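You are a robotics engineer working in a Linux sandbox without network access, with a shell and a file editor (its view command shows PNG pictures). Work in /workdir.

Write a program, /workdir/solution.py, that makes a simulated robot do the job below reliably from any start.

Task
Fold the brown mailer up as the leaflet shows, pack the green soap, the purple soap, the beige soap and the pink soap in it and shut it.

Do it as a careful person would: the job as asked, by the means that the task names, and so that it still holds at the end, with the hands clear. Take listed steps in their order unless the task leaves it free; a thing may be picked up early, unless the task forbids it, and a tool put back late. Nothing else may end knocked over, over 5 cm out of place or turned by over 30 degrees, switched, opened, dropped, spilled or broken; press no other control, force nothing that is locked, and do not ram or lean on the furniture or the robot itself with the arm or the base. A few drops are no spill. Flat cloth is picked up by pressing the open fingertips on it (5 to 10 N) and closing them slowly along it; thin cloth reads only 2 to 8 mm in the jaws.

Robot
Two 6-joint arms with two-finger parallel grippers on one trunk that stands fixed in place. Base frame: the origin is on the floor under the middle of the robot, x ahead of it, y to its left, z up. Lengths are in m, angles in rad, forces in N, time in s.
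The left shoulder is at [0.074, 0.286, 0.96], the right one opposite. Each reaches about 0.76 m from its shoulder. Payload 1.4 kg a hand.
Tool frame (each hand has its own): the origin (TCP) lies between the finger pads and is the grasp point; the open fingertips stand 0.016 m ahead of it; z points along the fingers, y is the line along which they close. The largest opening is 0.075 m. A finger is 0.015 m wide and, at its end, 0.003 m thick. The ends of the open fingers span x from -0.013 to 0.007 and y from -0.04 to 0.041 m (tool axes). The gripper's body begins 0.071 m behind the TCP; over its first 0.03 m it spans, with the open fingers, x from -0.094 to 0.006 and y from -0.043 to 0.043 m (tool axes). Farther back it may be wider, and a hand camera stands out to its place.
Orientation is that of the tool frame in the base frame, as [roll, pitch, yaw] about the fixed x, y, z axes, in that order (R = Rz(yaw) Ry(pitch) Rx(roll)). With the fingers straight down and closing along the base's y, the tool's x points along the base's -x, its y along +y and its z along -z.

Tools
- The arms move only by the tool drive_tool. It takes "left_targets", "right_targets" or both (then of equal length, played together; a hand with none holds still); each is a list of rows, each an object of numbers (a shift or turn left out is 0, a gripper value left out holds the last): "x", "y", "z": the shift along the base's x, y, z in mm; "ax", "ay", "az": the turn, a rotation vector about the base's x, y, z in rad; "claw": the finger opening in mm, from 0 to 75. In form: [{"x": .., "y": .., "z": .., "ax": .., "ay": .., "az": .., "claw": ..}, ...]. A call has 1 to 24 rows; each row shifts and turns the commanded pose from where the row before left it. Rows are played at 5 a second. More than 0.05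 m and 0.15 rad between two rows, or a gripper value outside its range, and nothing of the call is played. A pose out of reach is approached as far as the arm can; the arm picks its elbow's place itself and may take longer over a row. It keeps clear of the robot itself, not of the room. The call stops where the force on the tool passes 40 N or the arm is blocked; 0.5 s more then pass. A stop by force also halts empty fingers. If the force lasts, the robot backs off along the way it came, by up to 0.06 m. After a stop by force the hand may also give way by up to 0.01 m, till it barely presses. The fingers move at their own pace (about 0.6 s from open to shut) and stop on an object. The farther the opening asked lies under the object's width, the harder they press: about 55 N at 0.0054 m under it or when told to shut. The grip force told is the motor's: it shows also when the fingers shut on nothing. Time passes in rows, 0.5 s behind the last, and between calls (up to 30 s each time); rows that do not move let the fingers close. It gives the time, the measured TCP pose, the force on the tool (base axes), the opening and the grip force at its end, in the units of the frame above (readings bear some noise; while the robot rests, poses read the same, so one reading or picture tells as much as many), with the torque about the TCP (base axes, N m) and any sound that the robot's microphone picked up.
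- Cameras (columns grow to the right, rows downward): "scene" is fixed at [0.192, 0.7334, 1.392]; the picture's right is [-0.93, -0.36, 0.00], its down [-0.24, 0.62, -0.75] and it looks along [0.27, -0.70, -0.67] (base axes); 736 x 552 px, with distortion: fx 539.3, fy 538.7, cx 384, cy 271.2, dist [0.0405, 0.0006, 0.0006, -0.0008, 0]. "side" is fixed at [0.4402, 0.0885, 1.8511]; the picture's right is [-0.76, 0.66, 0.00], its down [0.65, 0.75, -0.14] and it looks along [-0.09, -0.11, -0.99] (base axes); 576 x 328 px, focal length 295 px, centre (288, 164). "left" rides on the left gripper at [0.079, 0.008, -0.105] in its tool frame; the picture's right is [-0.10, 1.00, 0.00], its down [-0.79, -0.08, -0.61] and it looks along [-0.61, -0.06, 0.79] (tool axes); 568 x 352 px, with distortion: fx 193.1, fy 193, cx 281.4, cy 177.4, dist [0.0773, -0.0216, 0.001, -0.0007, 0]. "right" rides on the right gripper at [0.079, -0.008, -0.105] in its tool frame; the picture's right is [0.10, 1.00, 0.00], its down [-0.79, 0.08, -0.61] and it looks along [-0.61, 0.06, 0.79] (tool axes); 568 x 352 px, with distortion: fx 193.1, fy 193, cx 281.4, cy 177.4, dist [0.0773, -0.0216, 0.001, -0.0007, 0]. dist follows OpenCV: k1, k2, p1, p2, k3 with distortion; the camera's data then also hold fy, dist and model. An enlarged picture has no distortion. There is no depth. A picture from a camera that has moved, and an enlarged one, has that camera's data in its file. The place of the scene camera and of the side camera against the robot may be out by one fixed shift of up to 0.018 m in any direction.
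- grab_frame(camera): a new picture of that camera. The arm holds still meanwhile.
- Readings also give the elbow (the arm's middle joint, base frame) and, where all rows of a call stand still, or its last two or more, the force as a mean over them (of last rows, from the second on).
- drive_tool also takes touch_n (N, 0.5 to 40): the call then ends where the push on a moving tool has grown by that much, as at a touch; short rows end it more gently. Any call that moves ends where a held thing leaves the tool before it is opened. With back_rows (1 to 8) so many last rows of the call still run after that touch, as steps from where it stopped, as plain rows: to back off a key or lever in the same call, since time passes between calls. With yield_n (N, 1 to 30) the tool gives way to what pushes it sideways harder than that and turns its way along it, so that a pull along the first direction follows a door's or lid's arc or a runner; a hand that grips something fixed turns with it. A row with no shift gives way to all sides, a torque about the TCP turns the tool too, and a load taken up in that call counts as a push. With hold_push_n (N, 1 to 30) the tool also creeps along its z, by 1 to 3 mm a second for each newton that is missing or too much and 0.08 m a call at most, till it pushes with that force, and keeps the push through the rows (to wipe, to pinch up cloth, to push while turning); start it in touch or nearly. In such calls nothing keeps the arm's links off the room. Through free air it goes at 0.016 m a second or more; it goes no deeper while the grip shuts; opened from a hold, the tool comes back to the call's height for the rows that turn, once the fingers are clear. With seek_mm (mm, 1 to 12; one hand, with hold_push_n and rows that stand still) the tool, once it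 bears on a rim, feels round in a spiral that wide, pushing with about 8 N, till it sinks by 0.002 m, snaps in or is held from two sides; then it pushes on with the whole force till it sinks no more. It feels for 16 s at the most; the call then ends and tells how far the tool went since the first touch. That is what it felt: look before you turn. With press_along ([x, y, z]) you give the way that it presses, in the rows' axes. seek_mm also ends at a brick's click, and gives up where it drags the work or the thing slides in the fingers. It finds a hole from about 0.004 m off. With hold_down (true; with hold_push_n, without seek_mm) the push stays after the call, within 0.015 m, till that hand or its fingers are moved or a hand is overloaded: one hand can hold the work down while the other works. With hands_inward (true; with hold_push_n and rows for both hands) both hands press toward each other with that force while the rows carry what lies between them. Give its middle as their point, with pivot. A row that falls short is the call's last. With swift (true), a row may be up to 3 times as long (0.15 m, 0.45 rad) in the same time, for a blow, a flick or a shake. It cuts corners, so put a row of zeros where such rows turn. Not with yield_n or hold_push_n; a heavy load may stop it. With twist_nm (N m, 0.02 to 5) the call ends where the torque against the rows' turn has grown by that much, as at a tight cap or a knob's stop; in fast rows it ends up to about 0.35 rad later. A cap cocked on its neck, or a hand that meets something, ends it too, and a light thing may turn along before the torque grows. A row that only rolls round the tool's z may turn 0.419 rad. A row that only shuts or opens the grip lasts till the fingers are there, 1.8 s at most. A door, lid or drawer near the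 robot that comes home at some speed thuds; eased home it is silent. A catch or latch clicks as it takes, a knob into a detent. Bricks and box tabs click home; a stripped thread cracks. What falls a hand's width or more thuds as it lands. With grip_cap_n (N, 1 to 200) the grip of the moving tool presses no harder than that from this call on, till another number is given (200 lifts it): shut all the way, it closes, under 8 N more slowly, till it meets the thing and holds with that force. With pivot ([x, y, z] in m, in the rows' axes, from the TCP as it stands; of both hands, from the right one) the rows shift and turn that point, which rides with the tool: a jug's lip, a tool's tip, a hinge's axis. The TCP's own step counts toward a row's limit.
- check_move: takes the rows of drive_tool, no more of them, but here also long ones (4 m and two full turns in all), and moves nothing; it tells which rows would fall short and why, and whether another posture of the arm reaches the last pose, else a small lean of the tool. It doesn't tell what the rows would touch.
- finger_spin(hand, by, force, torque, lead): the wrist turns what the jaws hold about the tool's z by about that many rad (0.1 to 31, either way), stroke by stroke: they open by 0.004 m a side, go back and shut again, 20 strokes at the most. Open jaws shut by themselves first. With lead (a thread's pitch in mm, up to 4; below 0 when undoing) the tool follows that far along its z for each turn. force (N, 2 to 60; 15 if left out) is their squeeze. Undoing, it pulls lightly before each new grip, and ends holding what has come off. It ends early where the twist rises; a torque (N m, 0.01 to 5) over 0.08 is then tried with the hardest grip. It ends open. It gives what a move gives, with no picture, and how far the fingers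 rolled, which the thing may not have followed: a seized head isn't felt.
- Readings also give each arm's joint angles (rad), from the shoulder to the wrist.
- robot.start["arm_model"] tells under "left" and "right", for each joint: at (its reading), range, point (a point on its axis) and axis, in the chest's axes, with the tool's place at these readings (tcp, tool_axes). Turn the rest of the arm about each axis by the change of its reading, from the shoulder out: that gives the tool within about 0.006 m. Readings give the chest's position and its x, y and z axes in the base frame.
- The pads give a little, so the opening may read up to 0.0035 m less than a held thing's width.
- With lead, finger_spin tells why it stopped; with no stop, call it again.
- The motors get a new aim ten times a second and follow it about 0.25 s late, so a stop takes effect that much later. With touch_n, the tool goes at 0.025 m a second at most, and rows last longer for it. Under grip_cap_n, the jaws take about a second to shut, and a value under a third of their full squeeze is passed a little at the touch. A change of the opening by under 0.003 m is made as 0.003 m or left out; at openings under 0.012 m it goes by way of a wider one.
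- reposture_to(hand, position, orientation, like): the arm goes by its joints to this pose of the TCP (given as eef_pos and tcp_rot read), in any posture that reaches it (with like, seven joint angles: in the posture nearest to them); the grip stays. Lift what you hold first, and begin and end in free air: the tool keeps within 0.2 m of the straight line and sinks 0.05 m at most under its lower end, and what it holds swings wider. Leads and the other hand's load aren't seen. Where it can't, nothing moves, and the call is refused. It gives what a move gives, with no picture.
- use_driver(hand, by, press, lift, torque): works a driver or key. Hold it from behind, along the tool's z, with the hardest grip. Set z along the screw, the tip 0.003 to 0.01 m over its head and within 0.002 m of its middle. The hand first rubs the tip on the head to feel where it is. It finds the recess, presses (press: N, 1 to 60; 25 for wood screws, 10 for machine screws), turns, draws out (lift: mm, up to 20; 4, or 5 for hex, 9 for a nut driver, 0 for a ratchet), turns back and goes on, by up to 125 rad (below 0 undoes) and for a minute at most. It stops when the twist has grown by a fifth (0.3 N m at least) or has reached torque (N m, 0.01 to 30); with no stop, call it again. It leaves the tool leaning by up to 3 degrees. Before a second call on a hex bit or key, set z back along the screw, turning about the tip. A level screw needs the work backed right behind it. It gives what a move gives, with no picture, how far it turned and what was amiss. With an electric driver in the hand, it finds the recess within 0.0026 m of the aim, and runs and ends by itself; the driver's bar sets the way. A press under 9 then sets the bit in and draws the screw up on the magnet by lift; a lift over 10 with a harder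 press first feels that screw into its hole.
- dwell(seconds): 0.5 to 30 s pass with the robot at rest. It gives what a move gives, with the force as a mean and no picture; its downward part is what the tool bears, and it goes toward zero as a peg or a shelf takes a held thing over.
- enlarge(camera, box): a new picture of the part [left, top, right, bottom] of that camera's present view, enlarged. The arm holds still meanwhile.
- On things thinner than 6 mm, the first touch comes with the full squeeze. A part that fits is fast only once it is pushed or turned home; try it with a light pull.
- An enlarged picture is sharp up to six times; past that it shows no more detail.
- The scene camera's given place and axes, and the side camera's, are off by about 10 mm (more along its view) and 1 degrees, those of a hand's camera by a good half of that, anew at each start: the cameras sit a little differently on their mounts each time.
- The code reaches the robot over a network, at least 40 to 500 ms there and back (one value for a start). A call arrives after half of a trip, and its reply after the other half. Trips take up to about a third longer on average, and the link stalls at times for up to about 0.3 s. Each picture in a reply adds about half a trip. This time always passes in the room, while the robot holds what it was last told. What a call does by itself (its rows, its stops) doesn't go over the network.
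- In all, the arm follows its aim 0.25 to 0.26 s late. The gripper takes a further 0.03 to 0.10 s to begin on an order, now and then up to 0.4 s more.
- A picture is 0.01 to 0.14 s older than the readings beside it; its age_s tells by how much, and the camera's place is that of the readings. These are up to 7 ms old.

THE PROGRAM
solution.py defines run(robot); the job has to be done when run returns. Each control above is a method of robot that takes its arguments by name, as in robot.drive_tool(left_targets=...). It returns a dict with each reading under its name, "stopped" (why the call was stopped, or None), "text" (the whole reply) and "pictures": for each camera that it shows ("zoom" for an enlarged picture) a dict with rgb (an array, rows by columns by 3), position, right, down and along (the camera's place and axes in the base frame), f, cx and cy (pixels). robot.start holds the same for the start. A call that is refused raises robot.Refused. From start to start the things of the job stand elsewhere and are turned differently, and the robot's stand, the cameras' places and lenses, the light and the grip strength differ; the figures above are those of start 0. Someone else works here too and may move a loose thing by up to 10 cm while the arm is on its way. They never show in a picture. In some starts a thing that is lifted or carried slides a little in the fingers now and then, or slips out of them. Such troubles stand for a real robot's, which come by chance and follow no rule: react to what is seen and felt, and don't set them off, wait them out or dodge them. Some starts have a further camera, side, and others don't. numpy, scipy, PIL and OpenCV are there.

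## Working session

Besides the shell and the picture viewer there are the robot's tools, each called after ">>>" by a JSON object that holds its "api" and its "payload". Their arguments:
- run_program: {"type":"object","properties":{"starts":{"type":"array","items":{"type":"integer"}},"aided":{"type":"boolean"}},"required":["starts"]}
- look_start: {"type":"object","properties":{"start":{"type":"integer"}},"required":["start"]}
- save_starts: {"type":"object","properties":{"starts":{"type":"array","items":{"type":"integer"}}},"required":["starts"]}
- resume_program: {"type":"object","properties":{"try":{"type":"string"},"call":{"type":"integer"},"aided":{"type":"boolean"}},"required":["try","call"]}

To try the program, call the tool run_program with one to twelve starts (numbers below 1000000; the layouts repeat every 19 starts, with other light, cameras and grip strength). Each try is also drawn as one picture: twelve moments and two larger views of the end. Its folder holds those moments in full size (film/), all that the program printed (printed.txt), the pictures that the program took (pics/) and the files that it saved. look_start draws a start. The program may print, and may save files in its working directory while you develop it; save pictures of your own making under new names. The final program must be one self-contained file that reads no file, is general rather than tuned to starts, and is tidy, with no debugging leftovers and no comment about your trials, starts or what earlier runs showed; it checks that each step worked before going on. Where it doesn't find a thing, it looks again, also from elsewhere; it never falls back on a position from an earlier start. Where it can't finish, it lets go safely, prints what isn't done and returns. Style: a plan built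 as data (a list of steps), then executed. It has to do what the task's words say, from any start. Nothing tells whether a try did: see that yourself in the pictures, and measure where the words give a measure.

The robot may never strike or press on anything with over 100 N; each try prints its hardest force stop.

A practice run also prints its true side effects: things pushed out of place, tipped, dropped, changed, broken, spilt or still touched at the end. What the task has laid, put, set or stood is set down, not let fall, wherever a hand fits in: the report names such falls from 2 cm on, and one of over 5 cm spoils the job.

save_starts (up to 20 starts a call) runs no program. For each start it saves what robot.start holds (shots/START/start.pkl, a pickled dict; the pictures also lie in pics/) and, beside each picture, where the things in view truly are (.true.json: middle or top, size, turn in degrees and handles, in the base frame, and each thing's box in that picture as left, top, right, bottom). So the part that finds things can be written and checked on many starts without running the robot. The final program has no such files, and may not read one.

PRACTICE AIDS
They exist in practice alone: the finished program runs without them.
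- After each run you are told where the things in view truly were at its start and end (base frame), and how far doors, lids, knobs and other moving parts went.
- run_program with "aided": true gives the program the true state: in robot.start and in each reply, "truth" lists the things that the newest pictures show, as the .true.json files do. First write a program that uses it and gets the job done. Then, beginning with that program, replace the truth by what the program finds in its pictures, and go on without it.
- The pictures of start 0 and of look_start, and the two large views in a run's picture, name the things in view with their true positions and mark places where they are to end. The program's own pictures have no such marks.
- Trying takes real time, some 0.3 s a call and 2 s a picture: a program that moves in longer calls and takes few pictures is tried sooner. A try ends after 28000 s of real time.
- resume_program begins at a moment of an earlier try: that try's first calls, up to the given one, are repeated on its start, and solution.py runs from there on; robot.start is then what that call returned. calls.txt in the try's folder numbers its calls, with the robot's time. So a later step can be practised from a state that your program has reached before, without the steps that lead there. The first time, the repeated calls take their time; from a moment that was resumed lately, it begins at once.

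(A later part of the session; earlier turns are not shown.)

View /tmp/m2.png

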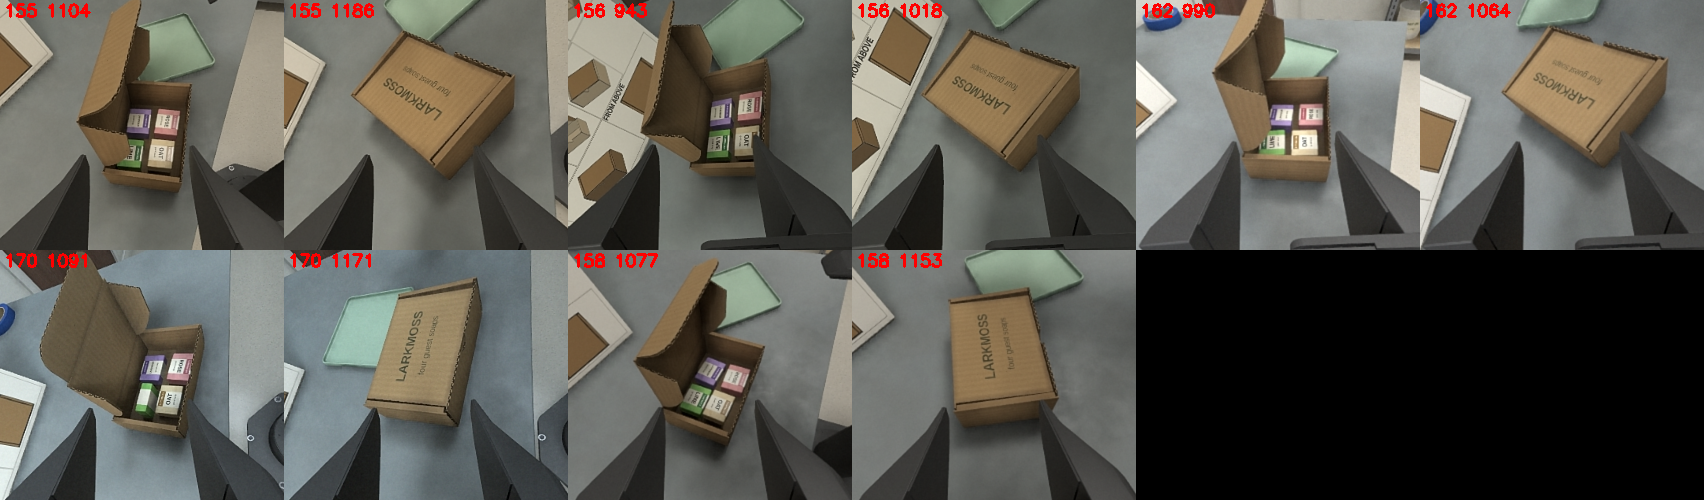

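View /workdir/runs/093_start167/film.png

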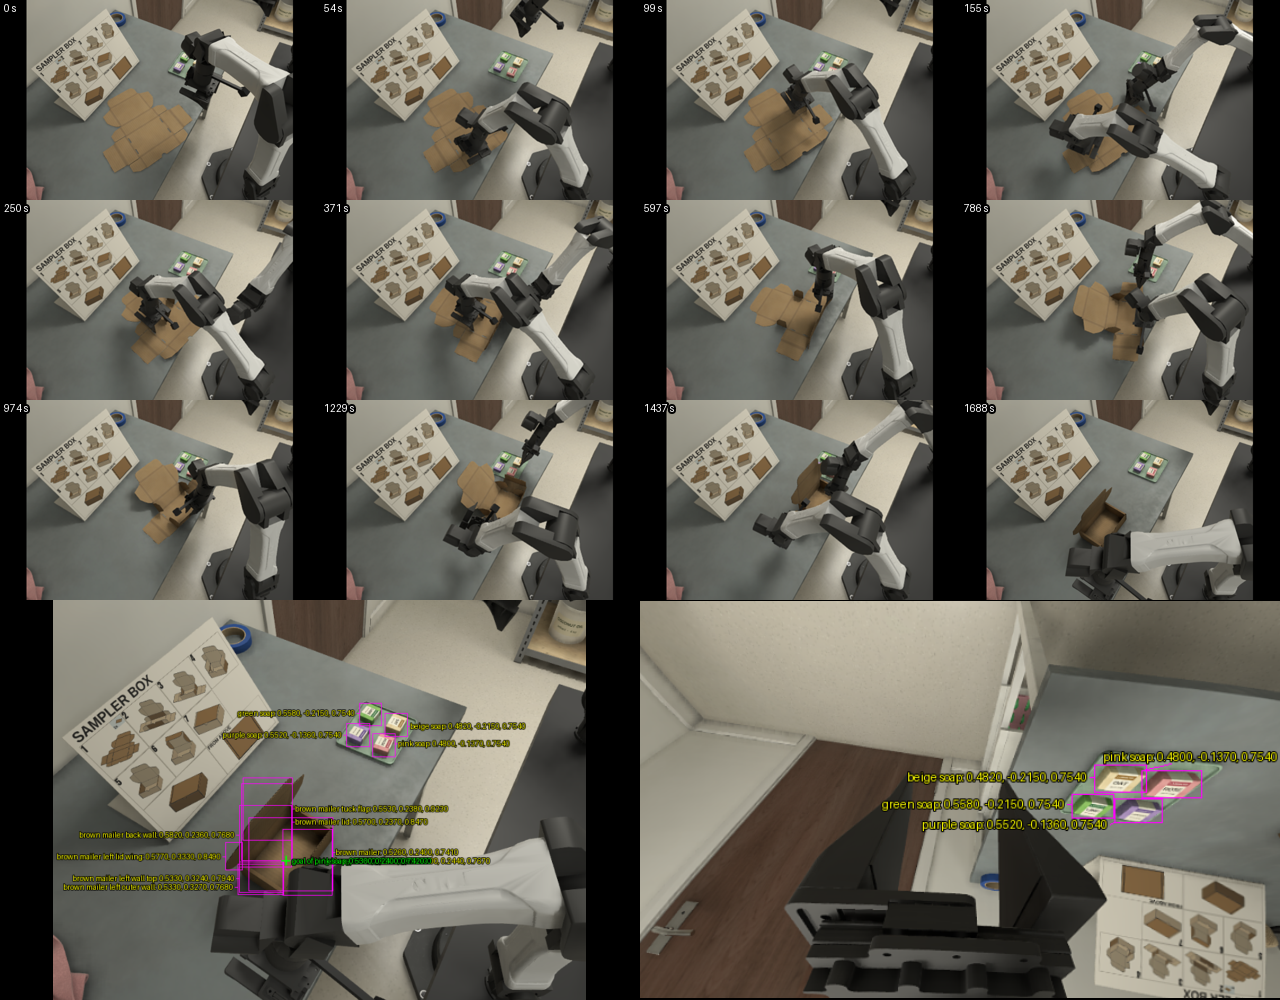

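```bash
cd /workdir && wc -l dev/*.py && cat dev/track.py
```

```text
   218 dev/arm.py
   322 dev/bench.py
   109 dev/blank.py
   146 dev/body.py
    12 dev/build.py
    59 dev/cam.py
   113 dev/debug.py
     3 dev/dry.py
    65 dev/e0.py
    46 dev/e1.py
    39 dev/e2.py
    32 dev/e3.py
    24 dev/e4.py
     9 dev/ed.py
    85 dev/fake.py
    20 dev/final.py
    14 dev/hist.py
   169 dev/kin.py
    16 dev/lib.py
    24 dev/maps.py
    11 dev/mont.py
    12 dev/moved.py
   203 dev/pack.py
     6 dev/pics.py
   144 dev/place.py
    90 dev/plan.py
    10 dev/plot.py
    21 dev/redo.py
    40 dev/show.py
   545 dev/skills.py
    32 dev/soapfit.py
    15 dev/soaps.py
   140 dev/table.py
   285 dev/track.py
  3079 total


# ---------------------------------------------------------------- finding the cameras, the hands and the mailer

def edge_search(image, uv, normals, reach, blur, hidden=None):
    """Along each normal, within reach pixels: where the image falls most steeply, and by how much."""
    most = np.ceil(np.max(reach)) + 1
    steps = np.arange(-most, most + 0.1, 0.5 if most < 10 else 1)
    grid = uv[:, None] + steps[:, None] * normals[:, None]
    fall = -np.gradient(sample(cv2.GaussianBlur(image, (0, 0), blur), grid), steps, axis=1) * (blur + 0.6)
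    away = steps / np.reshape(reach, (-1, 1))
    fall *= np.where(np.abs(away) <= 1, 1 - 0.4 * away ** 2, 0)
    if hidden is not None:
        fall *= sample(hidden, grid) < 0.1
    return peak(fall, steps)


def picture_normals(view, camera, points, tangents, outward):
    """The points' pixels, and there the unit normals of their edges, on the outward side."""
    uv = view.project(points, camera)
    along = view.project(points + tangents * MM, camera) - uv
    normals = unit(along[:, ::-1] * [1, -1])
    return uv, normals * np.sign((normals * (view.project(points + outward * MM, camera) - uv)).sum(1))[:, None]


def find_mount(nominal, shots):
    """The hand camera's pose in its tool frame, from the fingers' outlines in pictures at several openings."""
    z = np.r_[np.linspace(-36, 10, 24), 15]
    is_tip = np.tile(z > 14, 2)
    side, z = np.repeat([1, -1], len(z)), np.tile(z, 2)
    thickness = np.interp(z, PAD_Z, PAD_THICKNESS) * np.where(is_tip, 0.5, 1)
    mount, spread = nominal, np.array([0.005, 0.005, 0.01, 0.008, 0.008, 0.008])
    for reach in (22, 14, 8, 5, 4, 3, 3):
        seen = []
        for view, opening in shots:
            points = np.column_stack([6 + 0 * z, side * (opening / MM / 2 + thickness), z]) * MM
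            slope = (np.interp(z + 1, PAD_Z, PAD_THICKNESS) - thickness) * side
            uv, normals = picture_normals(view, mount, points, np.column_stack([0 * z, slope, 1 + 0 * z]), side[:, None] * EY)
            normals[is_tip] = unit(uv[is_tip] - view.project(points[is_tip] - [0, 0, 2 * MM], mount))
            darkness = -np.minimum(view.rgb.max(2), 2 * np.median(view.rgb[-25:, 200:360].max(2)) + 60)
            offset, strength = edge_search(darkness, uv, normals, np.where(is_tip, 2 * reach, reach), 0.7)
            good = (strength > 6) & (~is_tip | (reach < 10))
            seen.append((view, points[good], (uv + offset[:, None] * normals)[good], normals[good] * (1 + is_tip[good, None])))

        def misfit(d):
            off = [((view.project(p, nudge(nominal, d)) - uv) * n).sum(1) / (0.12 * reach) for view, p, uv, n in seen]
            return np.concatenate(off + [d / spread])
        begin = np.r_[(inv(nominal) @ mount)[:3, 3], rotvec((inv(nominal) @ mount)[:3, :3])]
        fit = least_squares(misfit, begin, loss="soft_l1" if reach > 6 else "cauchy", x_scale=0.003)
        mount = nudge(nominal, fit.x)
    return mount, np.sum(np.abs(fit.fun[:-6]) < 2.5) / len(z) / len(shots)


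def tints(rgb):
    """For each pixel, how warm and how green its colour is, whatever its brightness."""
    sharp, soft = (np.log(cv2.GaussianBlur(rgb, (0, 0), blur) + 8) for blur in (0.7, 1.3))
    return np.dstack([sharp[..., 0] - sharp[..., 2], soft @ np.float32([-0.5, 1, -0.5])])


class Sight:
    """A hand camera's picture, sorted into card, other things, and what the robot itself may hide."""

    def __init__(self, arm, view, other):
        self.arm, self.q, self.view, self.tints = arm, arm.q + arm.give(arm.q, arm.order), view, tints(view.rgb)
        self.brown = view.rgb[..., 0] - view.rgb[..., 2]
        self.hidden = np.ones_like(self.brown)
        self.hidden[3:-3, 3:-3] = 0
        own = np.vstack([shape(arm.opening).skin, apply(arm.load.held @ frame(rot(-EZ * arm.load.turn)), SOAP_SKIN) if arm.load else NOTHING])
        points = np.vstack([apply(arm.pose(), own[own[:, 2] > -0.095]), arm_cloud(other, other.pose()[None], other.opening)])
        local = apply(inv(self.camera()), points)
        for uv, depth in zip(view.pixels(local), local[:, 2]):
            if depth > 0.02:
                cv2.circle(self.hidden, (round(uv[0]), round(uv[1])), round(2 + 0.008 * view.focal[0] / depth), 1, -1)
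        self.card_tint = self.warmest() if arm.card_tint is None else arm.card_tint
        warmer, greener = np.moveaxis(self.tints - np.float32(self.card_tint), -1, 0)
        self.card = np.clip(1.5 + warmer / 0.28, 0, 1) * (np.abs(greener) < 0.11)

    def warmest(self):
        """The tint of the warm patches on the table, before it is known where the card lies."""
        tint, seen = from_above(self, self.tints)
        tint = tint[seen & (np.abs(MAP[..., :2] - (0.45, 0.15)) < (0.25, 0.4)).all(-1)]
        return np.median(tint[tint[:, 0] >= min(np.quantile(tint[:, 0], 0.2) + 0.33, tint[:, 0].max())], 0)

    def camera(self, errors=None):
        return self.arm.placed(self.q, errors) @ self.arm.mount

    def silhouette(self, frames, scale, camera=None):
        """The part of the picture, at this scale, that the mailer would fill."""
        local = inv(self.camera() if camera is None else camera) @ frames
        T = local[BLANK.rim_owner]
        points = turned(T[:, :3, :3], BLANK.rim) + T[:, :3, 3]
        mask = np.zeros((self.view.size[::-1] * scale).astype(int), np.uint8)
        for face in (-HALF_CARD, HALF_CARD) if scale > 1 else (0,):
            p = points + face * T[:, :3, 2]
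            uv = np.round(((self.view.pixels(p) + 0.5) * scale - 0.5) * 16).astype(np.int32)
            for rim, ahead in zip(np.split(uv, BLANK.rim_ends), np.split(p[:, 2] > 0.015, BLANK.rim_ends)):
                if ahead.sum() > 2:
                    cv2.fillPoly(mask, [rim[ahead]], 1, shift=4)
        return mask

    def gains(self, frames):
        """At half the scale, what it speaks for a model that it covers each pixel."""
        _, blobs = cv2.connectedComponents((self.card > 0.5).astype(np.uint8))
        own = np.isin(blobs, blobs[self.silhouette(frames, 1) > 0])
        gain = (self.card * (1 + 0.8 * own) - 1) * (1 - self.hidden)
        return 4 * cv2.resize(gain.astype(np.float32), None, fx=0.5, fy=0.5, interpolation=cv2.INTER_AREA)


class Tracker:
    """A Kalman filter over the errors of both arms, the mailer's place and its folds, fed with its silhouettes."""

    MAILER, PLACE, FOLDS = slice(2 * ERRORS, None), slice(2 * ERRORS, 2 * ERRORS + 3), slice(2 * ERRORS + 3, None)

    def __init__(self, arms):
        self.arms = arms
        self.state = np.r_[ERROR_MEAN, ERROR_MEAN, np.zeros(3 + len(BLANK.names))]
        self.cov = np.diag(np.r_[ERROR_SPREAD, ERROR_SPREAD, 0.03, 0.03, 0.1, np.zeros(len(BLANK.names))] ** 2)
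        self.slots = {hand: np.arange(ERRORS) + i * ERRORS for i, hand in enumerate(HANDS)}
        self.last = {hand: arm.q for hand, arm in arms.items()}
        self.locked = np.zeros(len(BLANK.names), bool)
        self.rivals = []        # other folds that the last job may have left
        self.adopt(self.state)

    def adopt(self, state):
        self.state, self.place, self.folds = state, state[self.PLACE], state[self.FOLDS]
        for hand, arm in self.arms.items():
            arm.errors = state[self.slots[hand][0]:self.slots[hand][-1] + 1]

    def box(self):
        return on_table(*self.place)

    def frames(self, folds=None):
        return BLANK.frames(self.box(), self.folds if folds is None else folds)

    def doubt(self, slid=0, creases=(), by=8 * DEG):
        """Allow for the mailer having slid and turned, and for these creases having changed."""
        spread = np.zeros(len(self.state))
        spread[self.PLACE] = slid, slid, 10 * slid
        spread[self.FOLDS][list(creases)] = by
        spread[self.FOLDS][self.locked] = 0
        self.cov = self.cov + np.diag(spread ** 2)

    def pin(self, creases, angles):
        """These creases are known to stand at these angles."""
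        slots, self.folds[creases] = self.FOLDS.start + np.array(creases), angles
        self.cov[slots], self.cov[:, slots] = 0, 0

    def age(self, arm):
        """What was left over of an arm's error fades as its posture changes."""
        kept = np.exp(-0.05 - norm(arm.q - self.last[arm.hand]) / 0.6)
        slots, self.last[arm.hand] = self.slots[arm.hand][LEFTOVER], arm.q
        self.state[slots] *= kept
        self.cov[slots] *= kept
        self.cov[:, slots] *= kept
        self.cov[slots, slots] += (1 - kept ** 2) * ERROR_SPREAD[LEFTOVER] ** 2

    def search(self, sights, swung):
        """The state in which the mailer, shifted and with its creases swung, best covers the card in the pictures.
        What is far from what was expected needs the more evidence, the surer that was."""
        expected, spread = self.state[self.MAILER].copy(), np.sqrt(np.abs(np.diag(self.cov)[self.MAILER]))
        spread = np.maximum(spread, np.r_[5 * MM, 5 * MM, np.full(len(spread) - 2, 2 * DEG)])
        seen = [(sight, sight.camera(), sight.gains(self.frames())) for sight in sights]
        wide, loose = ([], []) if swung is None else ([i for i in swung if not self.locked[i]], np.nonzero(~self.locked)[0])

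        @functools.cache
        def worth(x):
            if x[3] and not LEAST_TILT < x[3] < x[3 + BACK] + LEAST_TILT:
                return -np.inf
            frames = BLANK.frames(on_table(*x[:3]), np.array(x[3:]))
            covered = sum(gain[sight.silhouette(frames, 0.5, camera) > 0].sum() for sight, camera, gain in seen)
            return covered - 45 * np.log1p(((x - expected) / spread) ** 2).sum()

        def varied(x, i, values):
            return max((x[:i] + (value,) + x[i + 1:] for value in (x[i], *values)), key=worth)

        def polished(x, step, creases=()):
            for _ in range(4):
                begun = x
                for i in [0, 1, 2, *(3 + crease for crease in creases)]:
                    size = MM if i < 2 else 0.5 * DEG if i == 2 else DEG
                    x = varied(x, i, x[i] + step * size * np.array([-1, 1, -2, 2, -3, 3] if i < 3 else [-1, 1, -2, 2]))
                if x[:3] == begun[:3]:
                    break
            return x
        beam = sorted({polished(polished((*expected[:3], *folds), 16), 6) for folds in (expected[3:], *self.rivals)}, key=worth)
        for _ in wide[:4]:
            swings = {varied(x, 3 + i, np.arange(-36 * ("ear" in BLANK.names[i]), 170, 12) * DEG) for x in beam for i in wide} - set(beam)
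            better = {polished(x, 5, wide) for x in sorted(swings, key=worth)[-4:]}
            beam = sorted(better.union(beam), key=worth)[-3:]
        best = np.array(polished(polished(beam[-1], 3, loose), 1.5, loose))
        self.cov = self.cov + np.diag(np.r_[np.zeros(2 * ERRORS), np.minimum(np.abs(best - expected), 3 * spread)] ** 2)
        if not best[3]:
            self.pin([BASE], 0)
        return np.r_[self.state[:2 * ERRORS], best]

    def outline(self, sight):
        """The mailer's outline as the camera should see it: pixels, normals, and how each moves with the state."""
        arm, view, camera, frames = sight.arm, sight.view, sight.camera(), self.frames()
        own = np.tile(np.nonzero(~BLANK.at_root)[0], 2)
        owner = BLANK.owner[own]
        R = frames[owner, :3, :3]
        points, along = turned(R, BLANK.points[own]) + frames[owner, :3, 3], turned(R, np.cross(BLANK.normals[own], EZ))
        aside = np.cross(along, unit(camera[:3, 3] - points)) * np.repeat([1, -1], len(own) // 2)[:, None]
        broadside, aside = norm(aside), unit(aside)
        faces = R[:, :, 2] * np.sign((R[:, :, 2] * aside).sum(1))[:, None]
        points = points + HALF_CARD * np.where((BLANK.beyond[own] < 0)[:, None], faces, aside)
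        uv, normals = picture_normals(view, camera, points, along, aside)
        mask = sight.silhouette(frames, 2).astype(np.float32)
        keep = view.holds(uv) & (sample(sight.hidden, uv) < 0.1) & (broadside > 0.35)
        for beyond in (0.9, 2, 3.5):
            keep &= sample(mask, 2 * (uv + beyond * normals) + 0.5) < 0.5
        points, uv, normals, owner = points[keep], uv[keep], normals[keep], owner[keep]
        slope = np.column_stack([((view.project(points + 1e-5 * e, camera) - uv) * normals).sum(1) / 1e-5 for e in np.eye(3)])
        lines = np.hstack([slope, np.cross(points, slope)])
        H = np.zeros((len(points), len(self.state)))
        for slot, change in zip(self.slots[arm.hand], np.eye(ERRORS) * 1e-5):
            motion = sight.camera(arm.errors + change) @ inv(camera)
            H[:, slot] = -lines @ np.r_[motion[:3, 3], rotvec(motion[:3, :3])] / 1e-5
        H[:, self.PLACE] = np.column_stack([slope[:, :2], lines @ np.r_[np.cross(self.box()[:3, 3], EZ), EZ]])
        hinges, ways = BLANK.hinges(frames)
        H[:, self.FOLDS] = lines @ np.hstack([np.cross(hinges, ways), ways]).T * BLANK.carries.T[owner]
        return uv, normals, H

    def fit(self, sights, guess):
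        """Suit the state to the outlines in the pictures; gives the share of them that is found where it should be."""
        prior, prior_cov = self.state.copy(), self.cov
        self.adopt(guess)
        for most in (20, 12, 8, 5, 3, 3):
            rows = []
            for sight in sights:
                uv, normals, H = self.outline(sight)
                if len(uv):
                    reach = np.minimum(most, 3 + 3 * np.sqrt(np.abs(((H @ prior_cov) * H).sum(1))))
                    image = sight.brown if most < 5 else 20 * sight.card
                    offset, strength = edge_search(image, uv, normals, reach, 0.7 + most / 30, sight.hidden)
                    inner, outer = (sample(sight.card, uv + (offset + k)[:, None] * normals) for k in (-1.5, 3))
                    rows.append((H, offset, reach, (strength > 2.5) & (inner > 0.3) & (outer < 0.5)))
            if not rows:
                return 0.5
            H, offset, reach, found = map(np.concatenate, zip(*rows))
            wanted, change, noise = offset + H @ (self.state - prior), self.state - prior, 0.2 + reach / 8
            for slack in (3, 2, 1, 1):
                weights = found / (1 + ((wanted - H @ change) / noise / slack) ** 2) ** 2 / (3 * noise) ** 2
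                cov = np.linalg.solve(np.eye(len(prior)) + prior_cov @ (H.T * weights) @ H, prior_cov)
                change = cov @ (H.T * weights) @ wanted
            self.adopt(prior + change)
        self.cov = (cov + cov.T) / 2
        return (np.sum(found & (np.abs(wanted - H @ change) < 1.3)) + 5) / (len(found) + 10)

    def gauge(self, sights, ear):
        """A standing ear is mostly seen against other card, and has no outline there; it shows by its dark upper rim."""
        own = (BLANK.owner == ear) & ~BLANK.at_root & (np.abs(BLANK.points[:, 1]) > 0.07)
        angles, contrast = np.arange(-12, 141, 2) * DEG, 0
        frames = np.array([self.frames(np.where(np.arange(len(self.folds)) == ear, angle, self.folds))[ear] for angle in angles])
        points = apply(frames, BLANK.points[own]).reshape(-1, 3)
        along, outward = (apply(frame(frames[:, :3, :3]), ways).reshape(-1, 3) for ways in (np.cross(BLANK.normals[own], EZ), BLANK.normals[own]))
        for sight in sights:
            light = np.log(cv2.GaussianBlur(sight.view.rgb.mean(2), (0, 0), 0.8) + 8)
            uv, normals = picture_normals(sight.view, sight.camera(), points, along, outward)
            rise = np.clip((sample(light, uv + 2.5 * normals) - sample(light, uv - 0.5 * normals)) / 0.2, -1, 1)
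            contrast += (rise * (sample(sight.hidden, uv) < 0.1)).reshape(len(angles), -1).mean(1)
        best = angles[contrast.argmax()]
        if contrast.max() > max(0.75, 1.4 * contrast[np.abs(angles - best) > 15 * DEG].max()):
            self.folds[ear] = best

    def update(self, sights, swung=None, least=0.7):
        """Take in pictures, after these creases may have swung; tells whether the mailer was made out in them."""
        for sight in sights:
            self.age(sight.arm)
        state, cov = self.state.copy(), self.cov
        self.share = self.fit(sights, self.search(sights, swung))
        if self.share < least:
            self.adopt(state)
            self.cov = cov
            return False
        if self.folds[BASE] <= LEAST_TILT:
            self.pin([BASE], 0)
        for side in SIDES if swung is not None and self.folds[FRONT] > 60 * DEG else ():
            if self.folds[BLANK.index[f"{side} outer wall"]] < 25 * DEG:
                self.gauge(sights, BLANK.index[f"{side} front ear"])
        for sight in sights:
            inside = cv2.erode(sight.silhouette(self.frames(), 1), np.ones((5, 5))) > sight.hidden
            if sight.arm.card_tint is None and inside.sum() > 500:
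                sight.arm.card_tint = np.median(sight.tints[inside], 0)
        return True
```

```bash
cd /workdir && cat dev/pack.py dev/plan.py
```

```text
# ---------------------------------------------------------------- packing

class Slot(NamedTuple):
    """A soap's place in the mailer, where the fingertips lie on it (mm), and the leans that keep the hand off the lid."""

    place: tuple
    tips: tuple
    leans: tuple


class Load(NamedTuple):
    """A soap in a hand; its poses are turned so that the fingers close along their x."""

    name: str
    turn: float
    held: np.ndarray
    origin: np.ndarray
    goal: np.ndarray    # where it is to lie, if not in the mailer


SLOTS = dict(zip(SOAP_TINTS, [Slot((x, 26, 11), (0, -11, 0), (39, 42)) for x in (-32, 32)]
                 + [Slot((x, -22, 11), (0, 8, -2), (18, 21, 24, 27, 30, 33)) for x in (-32, 32)]))
SOAP_GRIP, SOAP_ROOM, SOAP_SQUEEZE, SOAP_LET_GO = 20, 14 * MM, 8 * MM, 6 * MM
SOAP_VIEWPOINTS = np.array([(0.3, 0, -0.9), (0.4, 0.6, -0.7), (0.4, -0.6, -0.7), (0.75, 0, -0.65)])


def span(turn):
    return np.abs(rot(EZ * turn) @ SOAP)[0]


class Packer(Worker):
    """The ways in which the hands find the soaps and put them in the mailer."""

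    def inside(self, pose):
        return pose is not None and np.all(np.abs(apply(inv(self.tracker.box()), pose[:3, 3])[:2]) < (0.055, 0.04))

    def note_soaps(self, sight, name):
        """Take this soap's place from the picture, and those of the others on the tray that aren't known yet."""
        taken = np.vstack([self.fixed[self.fixed[:, 2] > TABLE + 0.03] * [1, 1, 0] + ON_TRAY * EZ,
                           *(apply(self.tracker.box(), np.array(SLOTS[each].place) * MM) for each in self.packed)])
        if not (self.inside(self.soaps[name]) and stands_out(sight, self.soaps[name])):
            self.soaps[name] = find_soap(sight, name, self.soaps[name], taken)
        if self.inside(self.soaps[name]):
            if name in self.lifted:
                self.packed.add(name)
            else:
                self.soaps[name] = None
        for other in (other for other, known in self.soaps.items() if known is None and other not in {name, *self.packed}):
            pose = find_soap(sight, other, None, taken)
            if pose is not None and norm(MAP[self.tray] - pose[:3, 3]).min() < 0.03:
                self.soaps[other] = pose

    def look_for(self, name, way):
        """Look along the way for the soap: where it was last, then on the tray, in the mailer and between the two."""
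        box, tray, last = self.tracker.box(), MAP[self.tray].mean(0), self.soaps[name]
        for target in ([] if last is None else [last[:3, 3]]) + [tray, box[:3, 3], (tray + box[:3, 3]) / 2]:
            walled = norm(target - box[:3, 3]) < 0.07
            sight = self.sight(self.watch(list(self.arms.values()), target, way + walled * (0.3 * box[:3, 1] - EZ), 0.24))
            self.tracker.update([sight])
            self.note_soaps(sight, name)
            if self.soaps[name] is not None:
                return True
        return False

    def seek(self, name):
        """Find the soap, and then the loose ones that aren't known yet, since they have to be kept clear of."""
        if not any(self.look_for(name, way) for way in SOAP_VIEWPOINTS):
            raise Trouble(f"the {name} is nowhere to be seen")
        for way, other in itertools.product(SOAP_VIEWPOINTS[1:], SOAP_TINTS):
            if self.soaps[other] is None and other not in self.packed:
                self.look_for(other, way)

    def putting(self, name, goal, held):
        """Tool poses that take the soap, so held, from above its goal down onto it."""
        if goal is None:
            x, y, z = SLOTS[name].place
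            way = self.tracker.box() @ frame(p=np.array([(x, -25, 80), (x, y - 6, z + 22), (x, y - 5, z + 4), (x, y, z)]) * MM)
        else:
            way = shifted(goal, np.outer([60, 22, 4, 0], EZ) * MM)
        return [pose @ inv(held) for pose in way]

    def moving(self, name, turn, tips, leans, goal=None, origin=None):
        """The stroke that takes the soap, with the fingertips at this place on it, and sets it down."""
        def course(turns):
            local = frame(turns, np.array(tips) * MM - turns @ TIP)
            taken = (self.soaps[name] if origin is None else origin) @ frame(rot(EZ * turn)) @ local
            return [shifted(taken, 0.055 * EZ), taken, *self.putting(name, goal, inv(local))], -turns[..., 2, 2]
        turns = np.array([rot(EX * lean * DEG) @ axes(-EZ, -EY) for lean in leans])
        scenes = [self.mailer_cloud()] * 3 + [NOTHING] * 3
        return Stroke(course, turns, scenes, [span(turn) + SOAP_ROOM] * 2 + [span(turn)] * 4, (name, turn, goal), takes=self.soaps[name][:3, 3])

    def packing(self, name):
        """Pick the soap up, in a grip that also suits its place in the mailer."""
        return Job([self.moving(name, turn, *SLOTS[name][1:]) for turn in (0, np.pi)], self.take)

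    def handy(self, arm, name):
        """Poses in which this arm could take the soap for packing, where it lies or on a free part of the tray; the best come first."""
        others = [pose[:3, 3] for each, pose in self.soaps.items() if pose is not None and each != name] + [NOTHING[0]]
        free, goals = without(MAP[ndimage.binary_erosion(self.tray, iterations=9)] * [1, 1, 0] + ON_TRAY * EZ, others, 0.07), []
        for place in [*free[np.argsort(norm(free - SHOULDER[arm.hand] - 0.39 * EX))[:1]], self.soaps[name][:3, 3]]:
            outward = np.arctan2(*(place - SHOULDER[arm.hand])[1::-1]) - np.pi / 2
            for aside in range(-60, 61, 15):
                goal = frame(rot(EZ * (outward + aside * DEG)), place)
                if again := self.best(arm, [self.moving(name, 0, *SLOTS[name][1:], goal, goal)]):
                    goals.append((again.score, goal))
        return [goal for _, goal in sorted(goals, key=lambda each: -each[0])]

    def shifting(self, name):
        """Pick the soap up, to lay it handy for the nearer arm or, if that hasn't helped, for the other one."""
        first, second = sorted(self.arms.values(), key=lambda arm: norm(MAP[self.tray].mean(0) - SHOULDER[arm.hand]), reverse=name in self.lifted)
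        goals = self.handy(first, name) or self.handy(second, name)
        return Job([self.moving(name, turn * DEG, (0, 0, -2), range(0, 49, 6), goal @ frame(rot(EZ * (turn + end) * DEG)))
                    for goal in goals[:4] for turn in (0, 90, 180, 270) for end in (0, 180)], self.take)

    def take(self, work):
        arm, (name, turn, goal) = work.arm, work.stroke.about
        self.travel(arm, work.poses()[0], span(turn) + SOAP_ROOM)
        for _ in range(3):
            self.soaps[name], _ = fit_soap(self.sight(arm), name, self.soaps[name], NEARBY)
            if self.soaps[name] is None:
                raise Trouble(f"the {name} isn't where it was")
            off = norm(work.poses()[0][:3, 3] - arm.aim[:3, 3])
            self.move(arm, work.poses()[0], settle=1, within=2 * MM)
            if off < 8 * MM:
                break
        taken, origin, arm.lead = work.poses()[1], self.soaps[name] @ frame(rot(EZ * turn)), np.zeros(3)
        self.move(arm, shifted(taken, 0.022 * EZ), pace=0.01, settle=1, within=2 * MM)
        self.move(arm, taken, pace=0.008, settle=1)
        self.probe(arm, f'at soap miss{arm.miss() / MM}')
        for _ in range(2):
            self.set_claw(arm, span(turn) - SOAP_SQUEEZE, grip_cap_n=SOAP_GRIP)
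        self.soaps[name] = None
        if abs(arm.opening + MM - span(turn)) > 4 * MM:
            self.set_claw(arm, span(turn) + SOAP_ROOM)
            raise Trouble(f"the fingers missed the {name}")
        arm.load = Load(name, turn, inv(taken) @ origin, origin, goal)
        self.lifted.add(name)
        self.leave(arm, shifted(taken, 0.07 * EZ))

    def put(self, arm):
        """Carry the held soap to its goal and set it down; if it comes to lie on something, draw it off that.
        If it still doesn't come down, it is to go back where it came from; the mailer is given a second try first."""
        name, turn, held, origin, goal = arm.load
        self.travel(arm, self.putting(name, goal, held)[0], arm.claw)
        if goal is None:
            self.look(arm)
        poses = np.array(self.putting(name, goal, held))
        self.move(arm, poses[0], settle=1, within=2 * MM)
        self.move(arm, poses[1], pace=0.01, settle=2, within=2 * MM)
        if arm.opening < span(turn) - 5 * MM:
            arm.load = None
            self.move(arm, poses[0])
            raise Trouble(f"the {name} has slipped out")
        self.move(arm, poses[2], pace=0.005)
        if arm.miss()[2] > 9 * MM:
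            self.move(arm, shifted(poses[1:3], -7 * MM * self.tracker.box()[:3, 1]), pace=0.005)
        self.move(arm, poses[3], -3 * EZ, pace=0.005)
        self.probe(arm, f'put miss{arm.miss() / MM}')
        if arm.miss()[2] > 13 * MM:
            self.move(arm, poses[1::-1])
            if goal is not None or self.troubled:
                arm.load = arm.load._replace(goal=origin)
            raise Trouble(f"something is in the way of the {name}")
        if arm.miss()[2] > 5 * MM:
            self.move(arm, shifted(arm.aim, arm.miss()[2] * EZ), -3 * EZ)
        arm.load, self.soaps[name] = None, poses[-1] @ held @ frame(rot(-EZ * turn))
        self.set_claw(arm, span(turn) + SOAP_LET_GO)
        self.move(arm, poses[1::-1])
        self.tracker.doubt(3 * MM)

    def pack(self, station, name):
        """Take the soap a step on its way into the mailer, and see where it lies then.
        One that was let go in the mailer and is seen nowhere lies hidden by its walls."""
        if not any(arm.load for arm in self.arms.values()):
            if self.soaps[name] is None:
                return self.seek(name)
            try:
                self.work(station, lambda: self.packing(name))
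            except OutOfReach:
                self.work(None, lambda: self.shifting(name))
        arm = next(arm for arm in self.arms.values() if arm.load)
        self.put(arm)
        if not self.inside(self.soaps[name]):
            self.seek(name)
        elif not self.look_for(name, SOAP_VIEWPOINTS[0]):
            self.packed.add(name)

    def recover(self):
        if self.shaken and self.tray is not None:
            self.survey()
        self.shaken = False

    def retire(self):
        """Set down what is still held, and take the hands away."""
        for arm in self.arms.values():
            with contextlib.suppress(Trouble, self.robot.Refused):
                self.let_go()
                if arm.load:
                    arm.load = arm.load._replace(goal=arm.load.origin)
                    self.put(arm)
                self.park(arm)


# ---------------------------------------------------------------- the plan

SQUARE, ASKEW = np.array([0.41, 0.05, -90 * DEG]), np.array([0.42, 0.08, -35 * DEG])
PACKING = np.array([0.42, 0.08, -45 * DEG])


class Step(NamedTuple):
    what: str
    done: Callable      # these two take the packer
    act: Callable
    tries: int = 5
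    needed: bool = True


def folding(name, least, station, *jobs, **options):
    """The step that works a crease till it rests at the angle least."""
    return Step(f"folding the {name}", lambda packer: packer.angle(name) >= least,
                lambda packer: packer.fold(station, *(functools.partial(job, packer, name) for job in jobs)), **options)


def raise_handle(packer):
    """The flat blank can only be dragged; a raised wall or ear lets the hands turn it, too."""
    jobs = [(job, name) for name in RIMS for job in (Packer.front_wall if "wall" in name else Packer.back_ear, Packer.pinch)]
    packer.fold(None, *(functools.partial(job, packer, name) for job, name in jobs))


def creasing(side):
    return Step(f"creasing the top of the {side} wall", lambda packer: packer.angle(f"{side} wall top") + packer.angle(f"{side} inner wall") > 45,
                lambda packer: packer.fold(SQUARE + (0, 0, SIDES[side] * 8 * DEG), lambda: packer.iron(side)), 7)


def rolling(side):
    return Step(f"rolling the {side} wall in", lambda packer: packer.rolled(side),
                lambda packer: packer.fold(SQUARE, lambda: packer.seat(side) or packer.roll(side)), 7)


def packing(name):
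    return Step(f"packing the {name}", lambda packer: name in packer.packed, lambda packer: packer.pack(PACKING, name), 12)


PLAN = [
    Step("finding the mailer", lambda packer: packer.tray is not None, Packer.explore, 2),
    Step("raising a panel to hold the blank by", Packer.handles, raise_handle, 12),
    folding("front wall", 81, SQUARE, Packer.front_wall, Packer.pinch, tries=8),
    folding("right back ear", 66, SQUARE, Packer.back_ear, Packer.pinch, tries=8),
    folding("left back ear", 66, SQUARE, Packer.back_ear, Packer.pinch, tries=8),
    folding("back wall", 38, SQUARE, Packer.back_wall, Packer.held_back_wall),
    folding("right front ear", FRONT_EAR_IN, SQUARE, Packer.front_ear),
    folding("left front ear", FRONT_EAR_IN, SQUARE, Packer.front_ear),
    folding("right outer wall", 35, SQUARE, Packer.outer_wall, tries=7),
    folding("left outer wall", 35, SQUARE, Packer.outer_wall, tries=7),
    folding("front wall", 84.5, SQUARE, Packer.upright, tries=2, needed=False),
    creasing("right"),
    rolling("right"),
    creasing("left"),
    rolling("left"),
    *map(packing, SOAP_TINTS),
    folding("right wing", 78, SQUARE, Packer.wing),
    folding("left wing", 78, SQUARE, Packer.wing),
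    folding("tuck flap", 55, SQUARE, Packer.flap),
    folding("lid", 38, ASKEW, Packer.lid),
    folding("lid", 85, None, Packer.tuck),
]


def carry_out(packer, step):
    """Try the step till it is seen to be done; after trouble, let go and look afresh."""
    packer.tried, packer.troubled = {hand: [] for hand in HANDS}, []
    for _ in range(step.tries):
        try:
            packer.recover()
            if step.done(packer):
                return True
            step.act(packer)
        except (Trouble, packer.robot.Refused) as trouble:
            print(f"{step.what}: {trouble}")
            packer.shaken = True
            packer.troubled.append(packer.tracker.place.copy())
    return not step.needed or not packer.shaken and step.done(packer)


def run(robot):
    packer = Packer(robot)
    undone = list(PLAN)
    while undone and carry_out(packer, undone[0]):
        del undone[0]
    packer.retire()
    print("Not done: " + ", ".join(dict.fromkeys(step.what for step in undone)) if undone else "The mailer is packed and shut.")
```

```bash
cd /workdir && cat dev/bench.py
```

```text
# ---------------------------------------------------------------- choosing hands and postures

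TURNS = np.array([rot(EZ * way) @ rot(EY * tilt) @ rot(EZ * roll) @ axes(-EZ, -EX)
                  for tilt in np.arange(0, 73, 12) * DEG
                  for way in np.arange(0, 360 if tilt else 1, 22.5) * DEG
                  for roll in np.arange(0, 360, 22.5) * DEG])
SIDE_OF = {"left": 1, "right": -1}
PARKED = {hand: frame(axes([0.25, 0.1 * side, -1], -EX), (0.34, 0.47 * side, 0.96)) for hand, side in SIDE_OF.items()}
LINE_OF_SIGHT, WATCH_OPENING = unit([-0.34, 0, 1]), 70 * MM
VIEWPOINTS = np.array([(0.25, 0.55, -0.8), (0.5, 0.4, -0.75), (0, 0.75, -0.65)])
TRUNK_ROOM = 27 * MM
TIP_MIDDLE = np.array([0.5, 0, 16]) * MM
GRIP_LEAVE, GRIP_OPENING, CARD_GRIP, HOLDING_PUSH = 42 * MM, 16 * MM, 200, 12


def finger_corners(depth):
    """Corners of the shut fingers, at their end and depth behind it, from the middle of their end."""
    return np.array([[x, side * (1.65 * MM + 0.176 * d), -d] for d in (0, depth)
                     for x in (5.5 * MM, -5.5 * MM - 0.92 * d) for side in (1, -1)])


def finger_reach(turns, way, depth):
    """How far the last stretch of the shut fingers reaches along the way, beyond the middle of their end."""
    return (np.swapaxes(turns @ finger_corners(depth).T, -1, -2) * way[..., None, :]).sum(-1).max(-1)


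def finger_slope(turns, way):
    return finger_reach(turns, way, 1) - finger_reach(turns, way, 0)


def touching(turns, point, way, depth=0):
    """Tool poses whose shut fingers end at the point and reach just as far along the way as it lies."""
    return frame(turns, point - turns @ TIP_MIDDLE - way * finger_reach(turns, way, depth)[..., None])


def straddling(across, inward, most, step=5):
    """Turns of a hand that closes along across, with its fingers within an angle of inward."""
    return np.array([rot(across * lean) @ axes(inward, np.cross(across, inward) * flip)
                     for lean in np.arange(-most, most + 1, step) * DEG for flip in (1, -1)])


def without(cloud, points, radius=0.02):
    return cloud[cKDTree(np.reshape(points, (-1, 3))).query(cloud)[0] > radius]


class Stroke(NamedTuple):
    """A motion of one hand that can be made with the hand turned in many ways."""

    course: Callable    # turns -> the key poses, from the one that it waits in, and how well each turn suits
    turns: np.ndarray
    scenes: list        # for each key pose, the points of the mailer that are to be kept clear of
    openings: list
    about: object = None
    press: float = 0    # how hard the hand bears down
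    alone: int = 0      # how many key poses are passed before the other hand comes
    takes: object = NOTHING     # the middle of the loose thing that it picks up


class Job(NamedTuple):
    """Something to be done by the best of several strokes, while the other hand may have a job that holds the mailer."""

    strokes: list
    perform: Callable   # takes the choice
    bends: tuple = ()   # the creases that it may change
    hold: object = None


class Choice(NamedTuple):
    score: float
    arm: Arm
    stroke: Stroke
    turn: np.ndarray

    def poses(self):
        return np.array(self.stroke.course(self.turn)[0])

    def cloud(self, first=0):
        arm, poses, openings = self.arm, self.poses()[first:], self.stroke.openings[first:]
        return arm_cloud(arm, np.array([*poses, arm.placed(arm.strained(arm.solve(poses[-1]), self.stroke.press))]), [*openings, openings[-1]])


class Way(NamedTuple):
    score: float
    job: Job
    work: Choice
    hold: Choice


class Bench(Driver):
    """Both arms at the table, with what is known of the things on it."""

    def __init__(self, robot):
        super().__init__(robot)
        self.tracker = Tracker(self.arms)
        self.fixed, self.tray, self.edge = NOTHING, None, None
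        self.soaps, self.lifted, self.packed = dict.fromkeys(SOAP_TINTS), set(), set()
        self.clicks = dict.fromkeys(SIDES, 0)
        self.squeezed = None    # the side whose rolled wall was last felt between the fingers
        self.swung = set()      # the creases that may have changed since the last survey
        self.shaken = False     # whether something has gone wrong since then
        self.caution = 1        # the share of their usual margins that the hands keep from things
        self.tried = {hand: [] for hand in HANDS}   # the postures in which this step was tried
        self.troubled = []      # where the mailer lay when this step went wrong

    @property
    def things(self):
        """Points on all that is on the table besides the mailer and what is in it."""
        loose = [apply(pose, SOAP_SKIN[::3]) for name, pose in self.soaps.items() if pose is not None and name not in self.packed]
        if self.tray is not None and all(pose is None for pose in self.soaps.values()):
            loose = [thinned(MAP[self.tray], 10 * MM) + 0.025 * EZ]
        return np.vstack([self.fixed, *loose])

    def sight(self, arm):
        return Sight(arm, self.shoot(arm), self.other(arm))

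    def look(self, arm):
        """Check on the mailer with one camera, shortly before that hand touches it."""
        sight = self.sight(arm)
        before = apply(inv(self.tracker.box()) @ arm.pose(), TIP)
        self.tracker.update([sight])
        lost = self.tracker.share < 0.35 and not self.other(arm).holds
        if lost or norm(apply(inv(self.tracker.box()) @ arm.pose(), TIP) - before) > 0.02:
            raise Trouble("the mailer isn't where it was")
        return sight

    def watching(self, target, way, distance):
        """The stroke that holds the hand's camera where it sees the target along this way."""
        cloud = self.mailer_cloud()

        def course(turns):
            rays = turns @ LINE_OF_SIGHT
            pose = frame(turns, target - distance * rays - turns @ MOUNTS["left"][:3, 3])
            room = cKDTree(cloud).query(apply(pose, TIP), distance_upper_bound=0.07)[0]
            return [pose] * 2, 12 * (rays @ way - 1) + 2 * (turns[..., 0] @ EZ) - 10 * distance + 2 - 9 * (room < 0.06)
        return Stroke(course, TURNS, [cloud] * 2, [WATCH_OPENING] * 2)

    def watch(self, arms, target, way, distance=0.28):
        """Of these arms, take the one that gets there best to where it sees the target; gives that arm."""
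        strokes = [self.watching(target, unit(way), distance + more) for more in (0, 0.06)]
        choices = [self.best(arm, strokes, self.body(self.other(arm)) if self.other(arm).holds else NOTHING) for arm in arms if not arm.load]
        choice = max(filter(None, choices), key=lambda choice: choice.score, default=None)
        if choice and norm(choice.poses()[0][:3, 3] - choice.arm.aim[:3, 3]) > 0.02:
            self.travel(choice.arm, choice.poses()[0], WATCH_OPENING)
        return choice.arm if choice else arms[0]

    def watch_mailer(self, arm, way):
        cloud = self.mailer_cloud()
        return self.watch([arm], (cloud.min(0) + cloud.max(0)) / 2, way * [1, -SIDE_OF[arm.hand], 1])

    def make_out(self, arms):
        """Look at the mailer with these hands' cameras, from other sides if it isn't made out."""
        for way, least in zip(VIEWPOINTS, (0.84, 0.8, 0.7)):
            for arm in sorted(arms, key=lambda arm: norm(arm.aim[:3, 3] - self.tracker.box()[:3, 3])):
                self.watch_mailer(arm, way)
            if self.tracker.update([self.sight(arm) for arm in arms], sorted(self.swung), least):
                return
            self.swung.update([BASE, *np.nonzero(self.tracker.folds > 10 * DEG)[0]])
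            self.tracker.doubt(10 * MM, self.swung, 4 * DEG)
        raise Trouble("the mailer can't be made out")

    def survey(self):
        self.let_go()
        self.make_out(list(self.arms.values()))
        self.swung.clear()
        self.tracker.rivals = []

    def mailer_cloud(self, folds=None):
        return BLANK.cloud(self.tracker.frames(folds))

    def swept(self, stroke):
        """Where the mailer's panels go in a stroke."""
        return np.vstack([NOTHING, without(thinned(np.vstack(stroke.scenes), 4 * MM), self.mailer_cloud(), 8 * MM)])

    def body(self, arm):
        return arm_cloud(arm, np.array([arm.pose(), arm.placed(arm.order)]), arm.opening)

    def roomy(self, arm, stroke, poses, qs, some, clouds, other):
        """Those of some turns in which the stroke stays clear, and how clear. The robot itself goes by where the hands are told to be."""
        room = np.full(len(some), 2.5)
        for k, (opening, cloud) in enumerate(zip(stroke.openings, clouds)):
            if len(some):
                order = arm.strained(qs[k, some], stroke.press * (k > 0))
                room = np.minimum(room, trunk_gap(apply(chain(arm.hand, order)[0], shape(opening).hull)).min(1) / TRUNK_ROOM)
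                room = np.minimum(room, clearance(arm, poses[k, some], opening, cloud) / self.caution)
                if stroke.press and k == len(clouds) - 1:
                    room = np.minimum(room, clearance(arm, arm.placed(order), opening, other, floor=0))
                some, room = some[room >= 1], room[room >= 1]
        return some, room

    def best(self, arm, strokes, other=NOTHING):
        """The best way for this arm to make one of the strokes, clear of all things and the other arm's cloud."""
        found = None
        for stroke in strokes:
            poses, merit = stroke.course(stroke.turns)
            poses = np.array(poses)
            qs = arm.solve(poses)
            free = leeway(qs).min(0)
            score = merit + 2.5 * np.minimum(free, 0.3) - 0.1 * norm(qs[0] - arm.q)
            for q in self.tried[arm.hand]:
                score -= 0.7 * np.exp(-norm(qs[1] - q) ** 2 / 0.1)
            ranked = [i for i in np.argsort(-score) if free[i] > 0.07 and merit[i] > -5]
            things = without(self.things, stroke.takes, 0.036)
            clouds = [np.vstack([scene, things, NOTHING if k < stroke.alone else other]) for k, scene in enumerate(stroke.scenes)]
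            for k in range(0, len(ranked), 64):
                some = np.array(ranked[k:k + 64])
                if found and score[some[0]] + 1.5 < found.score:
                    break
                some, room = self.roomy(arm, stroke, poses, qs, some, clouds, other)
                for i, total in zip(some, score[some] + room - 1):
                    if not found or total > found.score:
                        found = Choice(total, arm, stroke, stroke.turns[i])
        return found

    def way_to(self, arm, goal, opening):
        return route(arm, arm.aim, goal, min(opening, arm.claw), np.vstack([self.mailer_cloud(), self.things]), self.body(self.other(arm)))

    def travel(self, arm, goal, opening):
        """Take the hand to the goal through free air; the other hand makes way if it has to and can, else this one goes round."""
        other = self.other(arm)
        if not other.holds and clearance(other, other.pose()[None], other.claw, arm_cloud(arm, goal[None], opening), False)[0] < 0.02:
            self.park(other)
        try:
            way = self.way_to(arm, goal, opening)
        except Trouble:
            self.park(arm if other.holds else other)
            way = self.way_to(arm, goal, opening)
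        arm.claw, before = min(opening, arm.claw), arm.q
        paces = np.interp(norm(np.array(way)[:, :3, 3] - goal[:3, 3]), (0.015, 0.07), (0.014, 0.03))
        self.move(arm, way + way[-1:], pace=[*paces, 0.03], claws=[arm.claw] * len(way) + [opening])
        arm.learn_lags(before)

    def park(self, arm):
        self.move(arm, self.way_to(arm, PARKED[arm.hand], arm.claw), pace=0.035)

    def clear_for(self, choice):
        """Take the other hand away, if it is idle and near the stroke."""
        other, busy = self.other(choice.arm), np.vstack([choice.cloud(), self.swept(choice.stroke)])
        if not other.holds and clearance(other, other.pose()[None], other.claw, busy, False)[0] < 0.03:
            self.park(other)

    def arrive(self, choice):
        """Bring the hand to where its stroke begins, by what its camera sees there."""
        arm = choice.arm
        self.travel(arm, choice.poses()[0], choice.stroke.openings[0])
        self.look(arm)
        self.move(arm, choice.poses()[0], settle=1, within=2 * MM)
        arm.lead = np.zeros(3)

    def let_go(self):
        """Take the hands that are at work away from it, the holding one last."""
        for arm in sorted(self.arms.values(), key=lambda arm: arm.holds):
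            if arm.lead is not None:
                self.release(arm)

    def ease(self, arm):
        """Let the creases that the hand keeps bent spring back slowly; a sudden start would tip the mailer over."""
        (creases, rests), arm.bent, bent = arm.bent, None, self.tracker.folds.copy()
        grip = inv(self.tracker.frames()[creases[-1]]) @ arm.pose()
        self.tracker.folds[creases] = rests
        self.tracker.doubt(3 * MM, creases)
        poses = [self.tracker.frames(folds)[creases[-1]] @ grip for folds in np.linspace(bent, self.tracker.folds, 6)[1:]]
        self.move(arm, poses, np.outer(np.linspace(0.9, 0.2, 5), arm.force), pace=0.008)

    def release(self, arm):
        """Stop pushing, open the fingers if they hold card, and draw them back."""
        if arm.bent:
            self.ease(arm)
        self.move(arm, arm.pose())
        if arm.opening > arm.claw + 0.5 * MM and not arm.load:
            self.set_claw(arm, arm.opening + GRIP_OPENING)
        self.leave(arm, backed(arm.aim, GRIP_LEAVE))

    def leave(self, arm, poses, **options):
        self.move(arm, poses, **options)
        arm.lead = arm.anchor = None
        self.tracker.doubt(2 * MM)

    def grasp(self, choice):
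        """Close the hand on the card; the light mailer falls in with it."""
        arm = choice.arm
        self.arrive(choice)
        self.move(arm, choice.poses()[1], pace=0.008, settle=1)
        self.set_claw(arm, 0, grip_cap_n=CARD_GRIP)
        self.tracker.doubt(2 * MM)
        if not 0.6 * MM < arm.opening < 3.5 * MM:
            raise Trouble("the fingers missed the card")

    def plan(self, job):
        """The best hand and posture for the job and for its hold, or None."""
        pairs, holds = [], job.hold.strokes if job.hold else []
        for arm in self.arms.values():
            for stroke in job.strokes:
                work = self.best(arm, [stroke])
                hold = work and holds and self.best(self.other(arm), holds, np.vstack([work.cloud(), self.swept(stroke)]))
                if work and holds and not hold:
                    fingers = shape(0).skin[shape(0).skin[:, 2] > -0.04]
                    hold = self.best(self.other(arm), holds, np.vstack([*apply(work.poses(), fingers), self.swept(stroke)]))
                    work = hold and self.best(arm, [stroke], hold.cloud(hold.stroke.alone))
                if work:
                    pairs.append(Way(work.score + (0.5 * hold.score if hold else 0), job, work, hold))
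        return next(filter(self.gets_by, sorted(pairs, key=lambda way: -way.score)), None)

    def gets_by(self, way):
        """Whether the working hand finds a way past the holding one; at full caution it has to be an easy one."""
        arm, stroke = way.work.arm, way.work.stroke
        with contextlib.suppress(Trouble):
            return not way.hold or route(arm, PARKED[arm.hand], way.work.poses()[0], stroke.openings[0],
                                         np.vstack([stroke.scenes[0], self.things]), way.hold.cloud(-1), ROAD_MAPS[:3] if self.caution == 1 else ROAD_MAPS)

    def do(self, way):
        self.swung.update(way.job.bends)
        for choice in filter(None, (way.work, way.hold)):
            self.tried[choice.arm.hand].append(choice.arm.solve(choice.poses()[1]))
        if way.hold:
            self.swung.update(way.job.hold.bends)
            self.clear_for(way.hold)
            way.job.hold.perform(way.hold)
            way.hold.arm.anchor = apply(way.hold.arm.reading, TIP)
        self.clear_for(way.work)
        way.job.perform(way.work)
```

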